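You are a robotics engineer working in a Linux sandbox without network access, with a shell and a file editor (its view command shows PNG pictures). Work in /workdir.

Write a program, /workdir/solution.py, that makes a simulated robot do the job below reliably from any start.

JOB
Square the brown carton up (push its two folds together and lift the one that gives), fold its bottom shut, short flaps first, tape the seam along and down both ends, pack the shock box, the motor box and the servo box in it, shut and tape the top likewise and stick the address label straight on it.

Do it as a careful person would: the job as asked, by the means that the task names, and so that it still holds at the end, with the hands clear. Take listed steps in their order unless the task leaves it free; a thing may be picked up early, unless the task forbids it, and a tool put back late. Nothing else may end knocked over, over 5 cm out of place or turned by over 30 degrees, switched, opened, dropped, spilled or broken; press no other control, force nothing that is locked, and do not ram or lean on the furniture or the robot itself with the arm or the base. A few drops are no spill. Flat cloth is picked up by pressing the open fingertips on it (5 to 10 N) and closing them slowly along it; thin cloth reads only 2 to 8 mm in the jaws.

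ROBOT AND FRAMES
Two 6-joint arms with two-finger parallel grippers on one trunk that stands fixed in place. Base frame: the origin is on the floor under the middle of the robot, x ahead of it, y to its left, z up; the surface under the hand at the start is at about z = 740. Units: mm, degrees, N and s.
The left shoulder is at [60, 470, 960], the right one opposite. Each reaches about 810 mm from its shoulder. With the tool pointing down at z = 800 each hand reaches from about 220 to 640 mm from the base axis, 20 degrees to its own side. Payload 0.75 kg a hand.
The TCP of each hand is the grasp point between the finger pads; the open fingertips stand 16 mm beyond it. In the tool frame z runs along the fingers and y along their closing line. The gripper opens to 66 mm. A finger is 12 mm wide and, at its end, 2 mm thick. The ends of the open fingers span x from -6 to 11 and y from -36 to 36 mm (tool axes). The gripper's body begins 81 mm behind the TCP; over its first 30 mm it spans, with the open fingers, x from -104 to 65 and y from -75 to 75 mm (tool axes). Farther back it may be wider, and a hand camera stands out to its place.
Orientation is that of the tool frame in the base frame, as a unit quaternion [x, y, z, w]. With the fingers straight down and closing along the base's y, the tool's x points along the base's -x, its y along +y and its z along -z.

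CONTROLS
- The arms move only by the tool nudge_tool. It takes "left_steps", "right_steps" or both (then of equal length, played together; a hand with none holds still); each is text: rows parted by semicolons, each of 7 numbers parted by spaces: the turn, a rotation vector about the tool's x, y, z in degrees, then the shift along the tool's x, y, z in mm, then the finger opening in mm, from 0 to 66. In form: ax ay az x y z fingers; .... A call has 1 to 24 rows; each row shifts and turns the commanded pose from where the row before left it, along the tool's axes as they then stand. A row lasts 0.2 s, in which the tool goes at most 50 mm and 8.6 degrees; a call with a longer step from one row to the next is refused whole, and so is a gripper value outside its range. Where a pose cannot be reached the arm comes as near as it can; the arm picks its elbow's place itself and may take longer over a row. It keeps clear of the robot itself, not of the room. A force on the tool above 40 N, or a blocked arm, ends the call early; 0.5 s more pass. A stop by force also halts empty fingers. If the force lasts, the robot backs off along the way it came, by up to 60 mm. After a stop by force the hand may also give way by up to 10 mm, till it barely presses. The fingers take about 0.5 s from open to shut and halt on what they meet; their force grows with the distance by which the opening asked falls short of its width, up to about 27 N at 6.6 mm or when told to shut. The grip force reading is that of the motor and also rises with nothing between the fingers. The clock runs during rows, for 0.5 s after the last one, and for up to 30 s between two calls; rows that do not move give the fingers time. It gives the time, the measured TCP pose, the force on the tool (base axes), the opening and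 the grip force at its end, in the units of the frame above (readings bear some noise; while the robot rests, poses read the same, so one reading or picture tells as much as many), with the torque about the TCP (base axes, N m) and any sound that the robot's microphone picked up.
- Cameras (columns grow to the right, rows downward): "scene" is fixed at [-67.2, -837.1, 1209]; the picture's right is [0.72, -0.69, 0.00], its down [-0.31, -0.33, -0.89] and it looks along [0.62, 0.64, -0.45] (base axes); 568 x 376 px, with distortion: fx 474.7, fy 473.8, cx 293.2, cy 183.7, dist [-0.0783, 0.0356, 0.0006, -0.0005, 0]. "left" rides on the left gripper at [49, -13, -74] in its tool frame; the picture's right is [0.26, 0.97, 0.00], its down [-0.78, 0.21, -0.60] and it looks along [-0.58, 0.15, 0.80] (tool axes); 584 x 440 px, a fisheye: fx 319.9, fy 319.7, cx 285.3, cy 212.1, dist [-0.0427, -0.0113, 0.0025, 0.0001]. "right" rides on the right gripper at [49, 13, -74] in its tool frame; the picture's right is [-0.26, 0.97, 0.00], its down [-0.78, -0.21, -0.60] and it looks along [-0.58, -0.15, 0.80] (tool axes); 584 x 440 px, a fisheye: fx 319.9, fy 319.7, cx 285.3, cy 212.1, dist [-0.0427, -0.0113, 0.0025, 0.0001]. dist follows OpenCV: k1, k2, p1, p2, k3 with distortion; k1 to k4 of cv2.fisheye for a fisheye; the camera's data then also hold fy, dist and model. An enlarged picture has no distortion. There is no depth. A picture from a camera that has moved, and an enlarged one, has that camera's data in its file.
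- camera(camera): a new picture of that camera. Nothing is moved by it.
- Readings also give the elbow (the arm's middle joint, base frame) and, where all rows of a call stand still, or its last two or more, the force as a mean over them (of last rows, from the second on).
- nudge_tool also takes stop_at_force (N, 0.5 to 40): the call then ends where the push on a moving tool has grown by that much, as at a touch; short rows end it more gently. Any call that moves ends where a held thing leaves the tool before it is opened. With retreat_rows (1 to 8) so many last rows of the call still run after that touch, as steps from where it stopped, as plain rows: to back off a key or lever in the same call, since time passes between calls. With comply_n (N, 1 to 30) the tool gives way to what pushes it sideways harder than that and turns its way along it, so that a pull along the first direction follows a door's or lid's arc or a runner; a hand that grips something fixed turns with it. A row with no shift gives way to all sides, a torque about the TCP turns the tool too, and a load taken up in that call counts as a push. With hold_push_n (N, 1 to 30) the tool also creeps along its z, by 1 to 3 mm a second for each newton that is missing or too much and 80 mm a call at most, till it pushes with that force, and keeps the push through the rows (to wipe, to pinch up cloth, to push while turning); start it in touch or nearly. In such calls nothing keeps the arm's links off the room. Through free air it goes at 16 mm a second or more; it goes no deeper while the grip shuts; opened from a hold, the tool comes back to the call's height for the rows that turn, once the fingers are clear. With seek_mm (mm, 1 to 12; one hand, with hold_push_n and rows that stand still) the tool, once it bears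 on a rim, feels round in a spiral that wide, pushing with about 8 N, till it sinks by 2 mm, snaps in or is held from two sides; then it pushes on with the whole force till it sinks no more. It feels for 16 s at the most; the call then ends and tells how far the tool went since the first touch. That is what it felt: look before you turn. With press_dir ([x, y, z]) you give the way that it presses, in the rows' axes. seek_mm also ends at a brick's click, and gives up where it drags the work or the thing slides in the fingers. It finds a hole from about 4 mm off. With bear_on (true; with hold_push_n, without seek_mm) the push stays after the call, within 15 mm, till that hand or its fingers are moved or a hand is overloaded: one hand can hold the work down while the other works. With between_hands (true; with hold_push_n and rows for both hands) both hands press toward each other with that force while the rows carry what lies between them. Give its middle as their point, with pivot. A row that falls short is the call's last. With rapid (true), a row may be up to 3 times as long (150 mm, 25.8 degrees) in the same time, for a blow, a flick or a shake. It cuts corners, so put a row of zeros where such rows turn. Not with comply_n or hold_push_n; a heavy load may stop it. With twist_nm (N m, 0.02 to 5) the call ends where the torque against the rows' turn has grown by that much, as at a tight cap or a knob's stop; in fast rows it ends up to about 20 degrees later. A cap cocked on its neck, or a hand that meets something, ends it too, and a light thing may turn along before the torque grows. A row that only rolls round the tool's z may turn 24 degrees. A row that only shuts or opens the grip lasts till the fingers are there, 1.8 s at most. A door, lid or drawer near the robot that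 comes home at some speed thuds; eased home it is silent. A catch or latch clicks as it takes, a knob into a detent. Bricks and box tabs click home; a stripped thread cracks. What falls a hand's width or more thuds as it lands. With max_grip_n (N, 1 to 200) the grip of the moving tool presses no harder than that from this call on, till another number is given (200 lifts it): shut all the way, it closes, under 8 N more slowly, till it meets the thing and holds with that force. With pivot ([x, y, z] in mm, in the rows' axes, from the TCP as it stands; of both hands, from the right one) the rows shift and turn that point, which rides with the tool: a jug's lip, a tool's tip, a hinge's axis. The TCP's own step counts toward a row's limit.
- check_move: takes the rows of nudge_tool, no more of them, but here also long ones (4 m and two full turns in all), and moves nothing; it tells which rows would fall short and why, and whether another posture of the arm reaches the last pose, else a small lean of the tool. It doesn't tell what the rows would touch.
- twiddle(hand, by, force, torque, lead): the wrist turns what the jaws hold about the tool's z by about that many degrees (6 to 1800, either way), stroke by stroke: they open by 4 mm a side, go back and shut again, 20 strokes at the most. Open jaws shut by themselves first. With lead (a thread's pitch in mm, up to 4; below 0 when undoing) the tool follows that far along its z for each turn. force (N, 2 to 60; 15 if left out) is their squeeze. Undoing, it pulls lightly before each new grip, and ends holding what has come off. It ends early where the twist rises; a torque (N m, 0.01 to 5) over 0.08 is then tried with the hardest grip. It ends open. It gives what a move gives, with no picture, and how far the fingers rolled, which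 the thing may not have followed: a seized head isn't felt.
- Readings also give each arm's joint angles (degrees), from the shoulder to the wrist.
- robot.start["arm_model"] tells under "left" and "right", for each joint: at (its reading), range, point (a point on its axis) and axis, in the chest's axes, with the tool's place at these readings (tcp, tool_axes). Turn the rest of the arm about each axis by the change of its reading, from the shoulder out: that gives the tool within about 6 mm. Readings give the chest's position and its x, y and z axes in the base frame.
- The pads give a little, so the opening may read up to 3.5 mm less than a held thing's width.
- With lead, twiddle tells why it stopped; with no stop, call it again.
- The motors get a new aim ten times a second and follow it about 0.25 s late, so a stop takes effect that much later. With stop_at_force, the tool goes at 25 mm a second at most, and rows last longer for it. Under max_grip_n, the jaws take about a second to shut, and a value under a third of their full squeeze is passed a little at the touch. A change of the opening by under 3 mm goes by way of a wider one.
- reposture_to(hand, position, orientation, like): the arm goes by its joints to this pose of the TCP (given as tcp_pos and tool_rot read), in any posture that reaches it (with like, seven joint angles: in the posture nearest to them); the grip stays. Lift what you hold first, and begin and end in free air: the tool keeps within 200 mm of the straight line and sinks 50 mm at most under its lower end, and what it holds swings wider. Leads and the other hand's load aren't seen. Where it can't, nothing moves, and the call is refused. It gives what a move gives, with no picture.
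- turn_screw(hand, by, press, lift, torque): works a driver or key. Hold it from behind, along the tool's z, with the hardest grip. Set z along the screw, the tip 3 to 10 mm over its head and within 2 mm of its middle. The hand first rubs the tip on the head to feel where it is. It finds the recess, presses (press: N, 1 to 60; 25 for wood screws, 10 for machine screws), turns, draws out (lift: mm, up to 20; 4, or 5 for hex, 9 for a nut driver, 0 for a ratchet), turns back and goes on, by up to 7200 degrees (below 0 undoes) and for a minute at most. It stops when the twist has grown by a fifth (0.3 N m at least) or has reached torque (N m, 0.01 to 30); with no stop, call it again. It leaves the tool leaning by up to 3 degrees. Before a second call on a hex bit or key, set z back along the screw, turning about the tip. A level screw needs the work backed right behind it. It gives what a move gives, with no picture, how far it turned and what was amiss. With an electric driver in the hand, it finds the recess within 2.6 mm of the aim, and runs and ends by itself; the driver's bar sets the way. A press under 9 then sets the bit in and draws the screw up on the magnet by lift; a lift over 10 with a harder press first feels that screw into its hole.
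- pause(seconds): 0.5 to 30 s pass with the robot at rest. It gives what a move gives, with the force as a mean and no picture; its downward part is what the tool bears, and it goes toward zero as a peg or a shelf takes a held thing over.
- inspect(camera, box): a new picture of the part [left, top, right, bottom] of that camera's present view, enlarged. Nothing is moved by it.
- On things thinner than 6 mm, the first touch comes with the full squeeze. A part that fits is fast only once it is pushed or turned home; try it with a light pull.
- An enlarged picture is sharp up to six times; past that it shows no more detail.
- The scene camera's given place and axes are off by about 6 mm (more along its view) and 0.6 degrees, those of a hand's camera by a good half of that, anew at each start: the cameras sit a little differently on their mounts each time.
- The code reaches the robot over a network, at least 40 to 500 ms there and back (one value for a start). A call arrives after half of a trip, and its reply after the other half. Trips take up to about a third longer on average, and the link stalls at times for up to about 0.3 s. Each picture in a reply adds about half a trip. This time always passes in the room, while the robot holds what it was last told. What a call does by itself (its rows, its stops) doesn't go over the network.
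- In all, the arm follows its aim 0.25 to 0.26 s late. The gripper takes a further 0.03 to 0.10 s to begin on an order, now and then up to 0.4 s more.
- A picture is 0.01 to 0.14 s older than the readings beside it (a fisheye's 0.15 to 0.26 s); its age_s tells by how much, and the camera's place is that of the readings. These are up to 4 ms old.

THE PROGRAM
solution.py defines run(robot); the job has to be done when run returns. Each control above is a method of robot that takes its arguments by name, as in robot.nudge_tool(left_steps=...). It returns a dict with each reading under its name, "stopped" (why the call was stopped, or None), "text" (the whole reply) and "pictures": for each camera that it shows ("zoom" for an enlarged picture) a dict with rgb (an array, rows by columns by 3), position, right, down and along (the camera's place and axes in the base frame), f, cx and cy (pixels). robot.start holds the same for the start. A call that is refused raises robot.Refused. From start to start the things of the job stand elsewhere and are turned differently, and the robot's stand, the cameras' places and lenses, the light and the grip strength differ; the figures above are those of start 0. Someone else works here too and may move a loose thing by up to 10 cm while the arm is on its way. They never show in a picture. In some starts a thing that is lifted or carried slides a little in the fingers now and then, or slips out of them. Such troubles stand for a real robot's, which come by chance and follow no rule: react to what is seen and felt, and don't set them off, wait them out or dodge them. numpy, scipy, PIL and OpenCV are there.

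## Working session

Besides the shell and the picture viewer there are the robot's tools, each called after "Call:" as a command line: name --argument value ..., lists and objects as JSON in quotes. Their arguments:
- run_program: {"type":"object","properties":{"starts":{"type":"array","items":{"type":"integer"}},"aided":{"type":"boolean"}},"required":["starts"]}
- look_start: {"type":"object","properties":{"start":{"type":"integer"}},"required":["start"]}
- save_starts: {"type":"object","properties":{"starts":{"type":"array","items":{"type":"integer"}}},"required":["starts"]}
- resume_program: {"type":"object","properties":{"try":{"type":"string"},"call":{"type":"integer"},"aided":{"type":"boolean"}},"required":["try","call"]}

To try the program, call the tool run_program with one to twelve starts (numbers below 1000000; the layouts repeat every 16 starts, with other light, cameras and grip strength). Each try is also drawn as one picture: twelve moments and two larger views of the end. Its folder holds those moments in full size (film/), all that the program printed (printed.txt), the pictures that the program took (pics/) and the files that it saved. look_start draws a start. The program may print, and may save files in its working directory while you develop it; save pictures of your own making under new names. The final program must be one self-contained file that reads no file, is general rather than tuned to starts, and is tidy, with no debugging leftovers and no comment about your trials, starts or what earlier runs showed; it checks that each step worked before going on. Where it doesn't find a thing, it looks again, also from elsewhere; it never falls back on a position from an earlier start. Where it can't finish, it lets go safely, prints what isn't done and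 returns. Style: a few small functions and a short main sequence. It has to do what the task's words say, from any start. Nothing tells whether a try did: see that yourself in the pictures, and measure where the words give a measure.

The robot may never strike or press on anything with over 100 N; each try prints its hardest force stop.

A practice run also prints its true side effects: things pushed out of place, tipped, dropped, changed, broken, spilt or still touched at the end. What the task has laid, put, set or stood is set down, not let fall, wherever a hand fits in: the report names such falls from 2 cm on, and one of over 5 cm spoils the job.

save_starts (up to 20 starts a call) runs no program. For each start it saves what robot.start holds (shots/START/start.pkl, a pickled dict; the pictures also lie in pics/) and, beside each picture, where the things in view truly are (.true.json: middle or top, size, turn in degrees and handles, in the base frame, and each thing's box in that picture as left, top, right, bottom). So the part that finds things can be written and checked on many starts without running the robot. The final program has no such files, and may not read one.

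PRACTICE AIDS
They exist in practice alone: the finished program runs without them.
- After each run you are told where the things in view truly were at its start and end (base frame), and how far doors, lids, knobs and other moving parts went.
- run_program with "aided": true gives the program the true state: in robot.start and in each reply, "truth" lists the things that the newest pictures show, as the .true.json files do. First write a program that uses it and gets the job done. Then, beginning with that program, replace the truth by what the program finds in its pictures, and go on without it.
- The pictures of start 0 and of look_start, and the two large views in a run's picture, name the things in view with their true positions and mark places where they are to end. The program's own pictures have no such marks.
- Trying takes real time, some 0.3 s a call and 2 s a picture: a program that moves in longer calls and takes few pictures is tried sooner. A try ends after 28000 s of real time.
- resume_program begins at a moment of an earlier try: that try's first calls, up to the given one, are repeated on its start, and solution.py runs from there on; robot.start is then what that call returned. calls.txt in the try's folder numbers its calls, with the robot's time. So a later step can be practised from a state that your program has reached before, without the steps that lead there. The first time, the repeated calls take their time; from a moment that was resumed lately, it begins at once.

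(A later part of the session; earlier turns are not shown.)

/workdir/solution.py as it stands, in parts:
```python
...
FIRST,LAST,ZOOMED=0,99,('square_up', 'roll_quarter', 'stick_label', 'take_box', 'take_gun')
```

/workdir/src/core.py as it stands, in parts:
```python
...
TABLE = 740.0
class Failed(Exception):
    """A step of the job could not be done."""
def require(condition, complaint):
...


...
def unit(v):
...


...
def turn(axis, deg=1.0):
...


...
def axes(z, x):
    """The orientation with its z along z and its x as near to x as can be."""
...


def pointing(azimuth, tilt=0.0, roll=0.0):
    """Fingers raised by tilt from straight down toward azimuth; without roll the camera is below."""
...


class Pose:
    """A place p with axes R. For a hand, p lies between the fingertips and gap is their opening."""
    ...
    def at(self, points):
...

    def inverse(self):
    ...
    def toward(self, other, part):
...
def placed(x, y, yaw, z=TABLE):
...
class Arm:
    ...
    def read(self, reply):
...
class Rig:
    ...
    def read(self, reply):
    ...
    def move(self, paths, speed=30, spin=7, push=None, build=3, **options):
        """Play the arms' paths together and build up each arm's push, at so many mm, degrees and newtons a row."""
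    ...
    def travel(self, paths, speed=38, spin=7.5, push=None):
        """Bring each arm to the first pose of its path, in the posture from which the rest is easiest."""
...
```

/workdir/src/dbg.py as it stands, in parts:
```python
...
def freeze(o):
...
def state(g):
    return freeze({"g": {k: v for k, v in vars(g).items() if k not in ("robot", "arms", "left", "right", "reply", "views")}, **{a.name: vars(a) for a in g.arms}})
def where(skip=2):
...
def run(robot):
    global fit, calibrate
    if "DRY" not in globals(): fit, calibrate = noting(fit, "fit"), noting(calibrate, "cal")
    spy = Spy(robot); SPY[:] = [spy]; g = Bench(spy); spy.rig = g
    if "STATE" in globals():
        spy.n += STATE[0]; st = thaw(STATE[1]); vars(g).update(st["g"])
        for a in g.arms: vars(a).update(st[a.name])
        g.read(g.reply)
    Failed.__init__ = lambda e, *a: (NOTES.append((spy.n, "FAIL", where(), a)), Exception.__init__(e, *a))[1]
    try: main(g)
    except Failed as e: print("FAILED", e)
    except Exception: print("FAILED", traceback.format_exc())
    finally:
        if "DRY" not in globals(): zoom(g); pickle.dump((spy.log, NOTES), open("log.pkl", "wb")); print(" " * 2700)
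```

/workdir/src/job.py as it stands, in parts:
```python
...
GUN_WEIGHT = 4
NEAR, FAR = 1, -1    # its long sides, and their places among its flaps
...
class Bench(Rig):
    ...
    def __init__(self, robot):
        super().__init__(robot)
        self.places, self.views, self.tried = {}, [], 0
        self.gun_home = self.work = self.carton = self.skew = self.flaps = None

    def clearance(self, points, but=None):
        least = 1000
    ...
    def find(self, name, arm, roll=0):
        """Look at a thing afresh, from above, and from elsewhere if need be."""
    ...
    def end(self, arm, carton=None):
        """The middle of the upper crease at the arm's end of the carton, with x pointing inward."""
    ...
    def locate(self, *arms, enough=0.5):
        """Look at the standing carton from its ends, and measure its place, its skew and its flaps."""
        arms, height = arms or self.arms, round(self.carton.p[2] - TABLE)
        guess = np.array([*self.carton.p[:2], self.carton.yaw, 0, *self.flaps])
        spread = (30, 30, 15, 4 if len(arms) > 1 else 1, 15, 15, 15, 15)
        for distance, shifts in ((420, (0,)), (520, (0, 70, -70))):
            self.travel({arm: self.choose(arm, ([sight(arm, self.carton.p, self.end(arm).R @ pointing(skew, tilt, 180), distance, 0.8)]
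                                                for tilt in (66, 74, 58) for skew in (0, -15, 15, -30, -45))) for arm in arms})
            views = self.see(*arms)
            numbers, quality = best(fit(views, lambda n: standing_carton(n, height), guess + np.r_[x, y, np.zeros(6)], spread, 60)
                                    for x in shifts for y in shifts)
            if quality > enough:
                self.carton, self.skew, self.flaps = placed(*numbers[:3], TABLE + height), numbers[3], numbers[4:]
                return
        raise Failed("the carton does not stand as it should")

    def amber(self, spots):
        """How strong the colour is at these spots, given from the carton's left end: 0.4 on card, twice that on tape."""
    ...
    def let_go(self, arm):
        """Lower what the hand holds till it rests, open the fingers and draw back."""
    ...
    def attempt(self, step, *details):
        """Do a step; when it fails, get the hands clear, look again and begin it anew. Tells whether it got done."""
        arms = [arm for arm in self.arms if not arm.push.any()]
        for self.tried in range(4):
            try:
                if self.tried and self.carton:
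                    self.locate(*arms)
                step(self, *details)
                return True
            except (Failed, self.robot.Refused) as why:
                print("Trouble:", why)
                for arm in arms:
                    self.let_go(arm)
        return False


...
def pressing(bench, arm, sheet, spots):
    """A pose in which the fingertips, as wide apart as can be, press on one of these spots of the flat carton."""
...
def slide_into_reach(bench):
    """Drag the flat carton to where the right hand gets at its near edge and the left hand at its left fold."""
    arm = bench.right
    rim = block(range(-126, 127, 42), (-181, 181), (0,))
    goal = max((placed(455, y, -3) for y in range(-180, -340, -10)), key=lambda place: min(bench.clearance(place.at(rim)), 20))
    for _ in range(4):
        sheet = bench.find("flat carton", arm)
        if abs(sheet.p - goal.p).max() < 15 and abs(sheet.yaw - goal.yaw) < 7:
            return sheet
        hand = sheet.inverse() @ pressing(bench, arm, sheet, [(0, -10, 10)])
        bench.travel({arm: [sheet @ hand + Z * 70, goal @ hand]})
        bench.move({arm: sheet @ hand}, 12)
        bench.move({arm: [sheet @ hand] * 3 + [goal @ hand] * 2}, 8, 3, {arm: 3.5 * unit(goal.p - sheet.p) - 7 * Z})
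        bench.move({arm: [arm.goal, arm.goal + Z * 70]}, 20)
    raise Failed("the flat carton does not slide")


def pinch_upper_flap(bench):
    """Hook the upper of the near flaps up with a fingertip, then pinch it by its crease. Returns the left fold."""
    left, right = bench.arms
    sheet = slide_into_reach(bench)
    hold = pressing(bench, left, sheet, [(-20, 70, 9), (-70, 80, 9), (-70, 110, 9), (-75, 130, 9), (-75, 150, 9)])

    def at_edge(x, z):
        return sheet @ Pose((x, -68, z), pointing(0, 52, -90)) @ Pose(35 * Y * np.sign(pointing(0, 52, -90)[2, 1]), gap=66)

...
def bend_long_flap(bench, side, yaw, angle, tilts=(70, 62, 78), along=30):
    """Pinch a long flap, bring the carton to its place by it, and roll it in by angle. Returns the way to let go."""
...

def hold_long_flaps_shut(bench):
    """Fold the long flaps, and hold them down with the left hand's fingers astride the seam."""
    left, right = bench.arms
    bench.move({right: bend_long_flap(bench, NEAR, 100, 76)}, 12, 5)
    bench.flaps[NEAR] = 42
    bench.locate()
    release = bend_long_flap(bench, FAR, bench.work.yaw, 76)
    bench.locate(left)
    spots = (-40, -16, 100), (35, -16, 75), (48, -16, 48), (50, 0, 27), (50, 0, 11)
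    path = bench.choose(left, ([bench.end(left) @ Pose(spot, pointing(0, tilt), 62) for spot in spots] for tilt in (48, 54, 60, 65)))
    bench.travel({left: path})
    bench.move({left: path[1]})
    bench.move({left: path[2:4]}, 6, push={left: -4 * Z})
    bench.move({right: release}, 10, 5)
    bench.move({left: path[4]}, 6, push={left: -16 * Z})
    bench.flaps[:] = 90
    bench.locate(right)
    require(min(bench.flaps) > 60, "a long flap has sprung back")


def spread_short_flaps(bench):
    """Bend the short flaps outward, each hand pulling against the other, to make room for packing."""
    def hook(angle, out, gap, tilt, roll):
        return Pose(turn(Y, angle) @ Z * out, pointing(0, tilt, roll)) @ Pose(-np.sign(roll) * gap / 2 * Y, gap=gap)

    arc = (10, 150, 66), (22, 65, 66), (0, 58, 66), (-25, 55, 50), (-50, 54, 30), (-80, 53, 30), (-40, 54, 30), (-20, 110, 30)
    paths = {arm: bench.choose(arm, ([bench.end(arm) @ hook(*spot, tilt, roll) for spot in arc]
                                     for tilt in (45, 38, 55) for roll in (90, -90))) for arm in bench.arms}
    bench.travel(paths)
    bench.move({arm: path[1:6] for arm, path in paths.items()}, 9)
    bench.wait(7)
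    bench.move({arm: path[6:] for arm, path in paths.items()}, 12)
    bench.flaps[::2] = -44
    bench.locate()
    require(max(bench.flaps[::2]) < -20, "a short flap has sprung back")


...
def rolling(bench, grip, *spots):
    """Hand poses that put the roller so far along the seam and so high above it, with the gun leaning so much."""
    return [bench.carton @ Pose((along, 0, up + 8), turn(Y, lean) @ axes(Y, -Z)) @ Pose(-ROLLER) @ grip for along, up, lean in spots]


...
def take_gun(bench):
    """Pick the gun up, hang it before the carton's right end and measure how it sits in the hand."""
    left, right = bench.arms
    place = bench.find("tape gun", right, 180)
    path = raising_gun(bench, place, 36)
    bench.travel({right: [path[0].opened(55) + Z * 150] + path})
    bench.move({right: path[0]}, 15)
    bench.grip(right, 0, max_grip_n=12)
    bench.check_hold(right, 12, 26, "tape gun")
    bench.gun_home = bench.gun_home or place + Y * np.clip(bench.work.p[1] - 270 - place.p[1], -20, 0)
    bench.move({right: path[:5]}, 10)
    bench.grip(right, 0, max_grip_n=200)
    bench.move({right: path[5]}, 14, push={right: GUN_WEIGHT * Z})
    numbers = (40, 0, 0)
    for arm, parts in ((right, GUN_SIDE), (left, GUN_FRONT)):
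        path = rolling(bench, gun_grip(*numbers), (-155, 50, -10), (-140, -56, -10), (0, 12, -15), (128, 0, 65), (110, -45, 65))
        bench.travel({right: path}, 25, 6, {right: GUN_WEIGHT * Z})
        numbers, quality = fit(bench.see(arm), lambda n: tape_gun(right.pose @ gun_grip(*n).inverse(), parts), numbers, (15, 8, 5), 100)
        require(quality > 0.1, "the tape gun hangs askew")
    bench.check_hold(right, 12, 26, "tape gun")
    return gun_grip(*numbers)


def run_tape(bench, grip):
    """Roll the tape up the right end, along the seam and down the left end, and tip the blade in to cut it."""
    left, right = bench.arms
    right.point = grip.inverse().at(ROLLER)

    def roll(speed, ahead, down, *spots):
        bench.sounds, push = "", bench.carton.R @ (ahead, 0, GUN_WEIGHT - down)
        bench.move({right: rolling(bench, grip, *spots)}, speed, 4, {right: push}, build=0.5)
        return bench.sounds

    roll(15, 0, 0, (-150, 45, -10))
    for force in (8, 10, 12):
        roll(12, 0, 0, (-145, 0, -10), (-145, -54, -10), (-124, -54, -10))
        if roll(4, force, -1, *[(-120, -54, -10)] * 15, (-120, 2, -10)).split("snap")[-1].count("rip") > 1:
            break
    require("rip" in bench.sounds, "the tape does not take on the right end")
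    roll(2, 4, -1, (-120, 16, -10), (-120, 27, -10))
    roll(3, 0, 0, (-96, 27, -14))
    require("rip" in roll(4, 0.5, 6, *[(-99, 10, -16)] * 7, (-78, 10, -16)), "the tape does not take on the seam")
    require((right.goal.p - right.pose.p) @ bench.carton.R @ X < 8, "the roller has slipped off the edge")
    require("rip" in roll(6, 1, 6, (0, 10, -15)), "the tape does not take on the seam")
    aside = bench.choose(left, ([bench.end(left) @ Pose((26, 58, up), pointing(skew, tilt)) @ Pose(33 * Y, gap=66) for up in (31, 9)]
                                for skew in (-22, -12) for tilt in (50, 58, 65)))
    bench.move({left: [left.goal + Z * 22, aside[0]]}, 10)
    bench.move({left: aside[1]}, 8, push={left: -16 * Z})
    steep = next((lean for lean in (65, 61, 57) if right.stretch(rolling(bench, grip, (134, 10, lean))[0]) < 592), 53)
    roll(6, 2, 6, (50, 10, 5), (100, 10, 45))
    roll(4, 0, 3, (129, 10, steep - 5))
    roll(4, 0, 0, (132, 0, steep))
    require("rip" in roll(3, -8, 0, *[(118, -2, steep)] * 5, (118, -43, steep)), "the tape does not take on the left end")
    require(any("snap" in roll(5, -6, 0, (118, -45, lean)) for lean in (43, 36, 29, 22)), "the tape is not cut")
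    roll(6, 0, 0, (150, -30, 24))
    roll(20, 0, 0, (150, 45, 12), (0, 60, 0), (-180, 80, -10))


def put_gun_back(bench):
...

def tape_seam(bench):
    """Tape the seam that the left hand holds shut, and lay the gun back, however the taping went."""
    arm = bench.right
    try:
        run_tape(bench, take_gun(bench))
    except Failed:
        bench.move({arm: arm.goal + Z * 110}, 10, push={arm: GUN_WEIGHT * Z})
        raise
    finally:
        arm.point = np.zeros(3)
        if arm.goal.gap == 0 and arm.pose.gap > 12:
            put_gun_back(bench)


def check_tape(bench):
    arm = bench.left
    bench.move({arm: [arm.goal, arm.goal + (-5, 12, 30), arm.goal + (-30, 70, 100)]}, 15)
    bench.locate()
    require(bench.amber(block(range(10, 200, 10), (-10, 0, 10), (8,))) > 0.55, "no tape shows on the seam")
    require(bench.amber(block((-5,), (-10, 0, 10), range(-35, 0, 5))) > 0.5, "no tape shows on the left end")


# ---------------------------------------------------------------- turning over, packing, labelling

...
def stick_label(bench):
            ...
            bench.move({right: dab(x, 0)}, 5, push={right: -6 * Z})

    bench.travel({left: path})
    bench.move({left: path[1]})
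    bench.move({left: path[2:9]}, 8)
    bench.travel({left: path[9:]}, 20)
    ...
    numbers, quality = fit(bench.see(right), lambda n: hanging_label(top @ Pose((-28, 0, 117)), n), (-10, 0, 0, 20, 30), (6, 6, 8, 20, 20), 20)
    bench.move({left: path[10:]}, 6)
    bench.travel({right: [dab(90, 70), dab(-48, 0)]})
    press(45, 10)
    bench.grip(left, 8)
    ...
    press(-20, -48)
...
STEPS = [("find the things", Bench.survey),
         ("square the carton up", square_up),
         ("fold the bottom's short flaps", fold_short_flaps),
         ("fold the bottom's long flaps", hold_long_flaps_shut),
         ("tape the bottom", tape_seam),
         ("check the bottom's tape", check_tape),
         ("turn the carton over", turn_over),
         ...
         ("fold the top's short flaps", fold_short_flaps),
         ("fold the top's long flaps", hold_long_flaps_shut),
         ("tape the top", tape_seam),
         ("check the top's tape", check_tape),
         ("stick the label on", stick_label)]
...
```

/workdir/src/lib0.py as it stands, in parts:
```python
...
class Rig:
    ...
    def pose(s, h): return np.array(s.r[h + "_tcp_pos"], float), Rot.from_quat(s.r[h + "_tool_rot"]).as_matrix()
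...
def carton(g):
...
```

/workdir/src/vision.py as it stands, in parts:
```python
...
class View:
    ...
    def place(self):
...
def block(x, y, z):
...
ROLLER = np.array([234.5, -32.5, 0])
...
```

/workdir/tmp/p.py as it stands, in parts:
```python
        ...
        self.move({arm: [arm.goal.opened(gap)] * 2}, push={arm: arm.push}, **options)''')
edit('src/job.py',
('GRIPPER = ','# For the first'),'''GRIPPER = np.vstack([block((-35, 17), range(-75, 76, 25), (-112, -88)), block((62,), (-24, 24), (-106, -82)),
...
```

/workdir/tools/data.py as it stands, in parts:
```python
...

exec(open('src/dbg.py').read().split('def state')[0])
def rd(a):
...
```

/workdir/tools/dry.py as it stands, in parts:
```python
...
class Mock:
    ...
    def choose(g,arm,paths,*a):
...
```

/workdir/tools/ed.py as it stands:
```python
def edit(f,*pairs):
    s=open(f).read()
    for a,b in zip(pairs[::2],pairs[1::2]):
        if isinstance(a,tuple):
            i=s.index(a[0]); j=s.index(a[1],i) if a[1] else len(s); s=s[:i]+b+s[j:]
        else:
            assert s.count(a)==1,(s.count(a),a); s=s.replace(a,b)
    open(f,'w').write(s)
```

```bash
cd /workdir; cp -r src tmp/src_065; python3 - <<'E'
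import sys; sys.path.insert(0,'tools')
from ed import edit
edit('src/job.py',
"""        self.places, self.views, self.tried = {}, [], 0
        self.gun_home = self.work = self.carton = self.skew = self.flaps = None
""","""        self.places, self.views, self.tried = {}, [], 0
        self.free = self.arms    # the arms that need not hold the flaps shut
        self.gun_home = self.work = self.carton = self.flaps = None
""",
"self.carton, self.skew, self.flaps = placed(*numbers[:3], TABLE + height), numbers[3], numbers[4:]",
"self.carton, self.flaps = placed(*numbers[:3], TABLE + height), numbers[4:]",
"""        arms = [arm for arm in self.arms if not arm.push.any()]
""","",
"self.locate(*arms)\n                step","self.locate(*self.free)\n                step",
"""                for arm in arms:
                    self.let_go(arm)""","""                for arm in self.free:
                    self.let_go(arm)""",
("    goal = max((placed(455, y, -3)","def pinch_upper_flap"),
'''
    def room(place):
        return min(bench.clearance(place.at(rim)), 20)

    goal = max((placed(455, y, -3) for y in range(-180, -340, -10)), key=room)
    for _ in range(5):
        sheet = bench.find("flat carton", arm)
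        if abs(sheet.p - goal.p).max() > 15:
            corners = placed(sheet.p[0], goal.p[1], goal.yaw), placed(goal.p[0], sheet.p[1], goal.yaw)
            aside, way = -10, [sheet, max(sheet.toward(goal, 0.5), *corners, key=room), goal]
        elif abs(sheet.yaw - goal.yaw) > 8:
            aside, way = -130, [sheet, sheet @ Pose(110 * Y, turn(Z, goal.yaw - sheet.yaw)) @ Pose(-110 * Y)]
        else:
            return sheet
        hand = sheet.inverse() @ pressing(bench, arm, sheet, [(0, aside, 10)])
        path = [place @ hand for place in way]
        bench.travel({arm: [path[0] + Z * 70] + path})
        bench.move({arm: path[0]}, 12)
        for here, there in zip(path, path[1:]):
            bench.move({arm: [here] * 3 + [there] * 2}, 8, 3, {arm: 3.5 * unit(there.p - here.p) - 7 * Z})
        bench.move({arm: [arm.goal, arm.goal + Z * 70]}, 20)
    raise Failed("the flat carton does not slide")


''',
("def hold_long_flaps_shut","def spread_short_flaps"),
'''def straddle_seam(bench):
    """Lay the left hand's fingers lightly on both long flaps. Returns the pose that presses them shut."""
    arm = bench.left
    spots = (-40, -16, 100), (35, -16, 75), (48, -16, 48), (50, 0, 27), (50, 0, 11)
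    path = bench.choose(arm, ([bench.end(arm) @ Pose(spot, pointing(0, tilt), 62) for spot in spots] for tilt in (48, 54, 60, 65)))
    bench.travel({arm: path})
    bench.move({arm: path[1]})
    bench.move({arm: path[2:4]}, 6, push={arm: -4 * Z})
    return path[4]


def hold_seam(bench, pose):
    bench.move({bench.left: pose}, 6, push={bench.left: -16 * Z})
    bench.flaps[:] = 90
    bench.locate(bench.right)
    require(min(bench.flaps) > 60, "a long flap has sprung back")
    bench.free = [bench.right]


def fold_long_flaps(bench):
    """Fold the long flaps, and leave the left hand holding them down."""
    left, right = bench.arms
    bench.move({right: bend_long_flap(bench, NEAR, 100, 76)}, 12, 5)
    bench.flaps[NEAR] = 42
    bench.locate()
    release = bend_long_flap(bench, FAR, bench.work.yaw, 76)
    bench.locate(left)
    shut = straddle_seam(bench)
    bench.move({right: release}, 10, 5)
    hold_seam(bench, shut)


''',
"""    return [bench.carton @ Pose((along, 0, up + 8), turn(Y, lean) @ axes(Y, -Z)) @ Pose(-ROLLER) @ grip for along, up, lean in spots]""",
"""    seam = bench.carton + Z * (8 if bench.carton.p[2] > TABLE + ON_ITS_SIDE else 4.5)
    return [seam @ Pose((along, 0, up), turn(Y, lean) @ axes(Y, -Z)) @ Pose(-ROLLER) @ grip for along, up, lean in spots]""",
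'''require(quality > 0.1, "the tape gun hangs askew")''','''require(quality > 0.1 and numbers[2] < 8, "the tape gun has slipped in the fingers")''',
("    def roll(speed, ahead, down","    roll(15, 0, 0"),
'''    def roll(speed, ahead, down, *spots):
        paths, push = {right: rolling(bench, grip, *spots)}, {right: bench.carton.R @ (ahead, 0, GUN_WEIGHT - down)}
        if left in bench.free:
            paths[left], push[left] = left.goal, bench.carton.R @ (-0.6 * ahead, 0, -20)
        bench.sounds = ""
        bench.move(paths, speed, 4, push, build=0.5)
        return bench.sounds

''',
"""    bench.move({left: [left.goal + Z * 22, aside[0]]}, 10)
    bench.move({left: aside[1]}, 8, push={left: -16 * Z})""",
"""    bench.free = bench.arms
    bench.move({left: [left.goal + Z * 22, aside[0]]}, 10)
    bench.move({left: aside[1]}, 8, push={left: -16 * Z})""",
("    roll(4, 0, 0, (132, 0, steep))","    roll(6, 0, 0, (150, -30, 24))"),
'''    for up in (-9, -16):
        roll(4, 0, 0, (132, up + 9, steep), (132, up, steep))
        roll(3, -8, 0, *[(118, up, steep)] * 6, (118, -44, steep))
        if (right.pose.at(right.point) - right.goal.at(right.point))[2] < 15:    # else the roller sits on the edge
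            break
    require("rip" in bench.sounds, "the tape does not take on the left end")
    require("rip" not in bench.sounds.split("snap")[-1]
            or any("snap" in roll(5, -6, 0, (118, -46, lean)) for lean in (43, 36, 29, 22)), "the tape is not cut")
''',
("def tape_seam","# ---------------------------------------------------------------- turning over"),
'''def tape_seam(bench):
    """Tape the seam while the left hand holds it shut, lay the gun back however that went, and look at the tape."""
    left, right = bench.arms
    if left in bench.free:
        hold_seam(bench, straddle_seam(bench))
    try:
        run_tape(bench, take_gun(bench))
    except Failed:
        bench.move({right: right.goal + Z * 110}, 10, push={right: GUN_WEIGHT * Z})
        raise
    finally:
        right.point = np.zeros(3)
        if right.goal.gap == 0 and right.pose.gap > 12:
            put_gun_back(bench)
    bench.move({left: [left.goal] * 2 + [left.goal + (-5, 12, 30), left.goal + (-30, 70, 100)]}, 15)
    bench.locate()
    spots = [(x, 6) for x in range(20, 200, 40)] + [(-4, z) for z in (-10, -20, -31)]
    require(all(bench.amber(block((x,), range(-10, 11, 4), (z,))) > 0.52 for x, z in spots), "the tape has a gap")


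''',
'''         ("fold the bottom's long flaps", hold_long_flaps_shut),
         ("tape the bottom", tape_seam),
         ("check the bottom's tape", check_tape),''','''         ("fold the bottom's long flaps", fold_long_flaps),
         ("tape the bottom", tape_seam),''',
'''         ("fold the top's long flaps", hold_long_flaps_shut),
         ("tape the top", tape_seam),
         ("check the top's tape", check_tape),''','''         ("fold the top's long flaps", fold_long_flaps),
         ("tape the top", tape_seam),''',
'''    bench.move({left: path[10:]}, 6)
''','''    askew = numbers[2] if quality > 0.5 and abs(numbers[2]) > 4 else 0
    bench.move({left: [Pose(pose.p, turn(Z, -askew) @ pose.R) for pose in path[10:]]}, 6)
''')
E
python3 tools/mk.py : ; GAM=53 timeout 550 python3 tools/dry.py | cut -c1-200 | grep -v "^pack:" | grep -E "^[0-9]|slide|roll:|tape_seam|straddle|hold_seam|run_tape|Trace|Error"
```

```text
0:W-267,1202s,467  1:W-225,1200s,459  2:W-225,1211s,468  3:W-278,1150s,442  4:W-225,1221s,470  5:W-262,1187s,456  6:W-211,1212s,466  7:W-230,1219s,469  8:W-225,1214s,469  9:W-211,1214s,467  10:W-225,1
```

```bash
cd /workdir; python3 - <<'E'
import sys; sys.path.insert(0,'tools')
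from ed import edit
edit('src/dbg.py','freeze({"g": {k: v for k, v in vars(g).items()','freeze({"g": {k: len(v) if k == "free" else v for k, v in vars(g).items()',
'        g.read(g.reply)\n','        g.read(g.reply); g.free = g.arms[-st["g"].get("free", 2 - g.left.push.any()):]\n')
E
cat > src/e1.py <<'E'
def main(g):
    g.robot.zoomed=ZOOMED
    for name,*step in STEPS[FIRST:LAST]:
        if not g.attempt(*step): g.let_go(g.left); raise Failed(name)
E
python3 tools/mk.py : ; GAM=53 timeout 550 python3 tools/dry.py 0 4 9 15 | cut -c1-200 | grep -v "^pack:" | head -40
```

```text
0:W-267,1202s,467  4:W-225,1221s,470  9:W-211,1214s,467  15:W-278,1158s,445  
stick_label:1215 0 | L/merit=0:0 15:1;
bend_long_f:901 fold_long_f:930 841 | R/rail/gun=9:0;
fold_long_f:930 841 | R/rail/gun=9:0;
bend_long_flap:896 fold_long_flaps:933 0 | R/merit=9:3;
bend_long_f:898 fold_long_f:933 841 | R/wrist/leaflet=9:5;
bend_long_f:901 fold_long_f:933 841 | R/rail/gun=9:5;
fold_long_f:936 841 | R/rail/gun=9:5;
pressing:739 pinch_upper_flap:775 0 | L/merit=15:0;
pinch_upper:785 square_up:807 None | L/finger/motor=15:1; L/LIMIT=[ 69 69 42 -39 30 53]@15;
pinch_upper:786 square_up:807 None | L/LIMIT=[ 69 69 46 -38 31 53]@15; L/finger/motor=15:1;
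pinch_upper:799 square_up:807 None | L/LIMIT=[ 69 69 45 -38 31 53]@15; L/finger/motor=15:1;
stick_label:1229 841 | L/LIMIT=[ 56 68 51 71 -37 33]@15;
```

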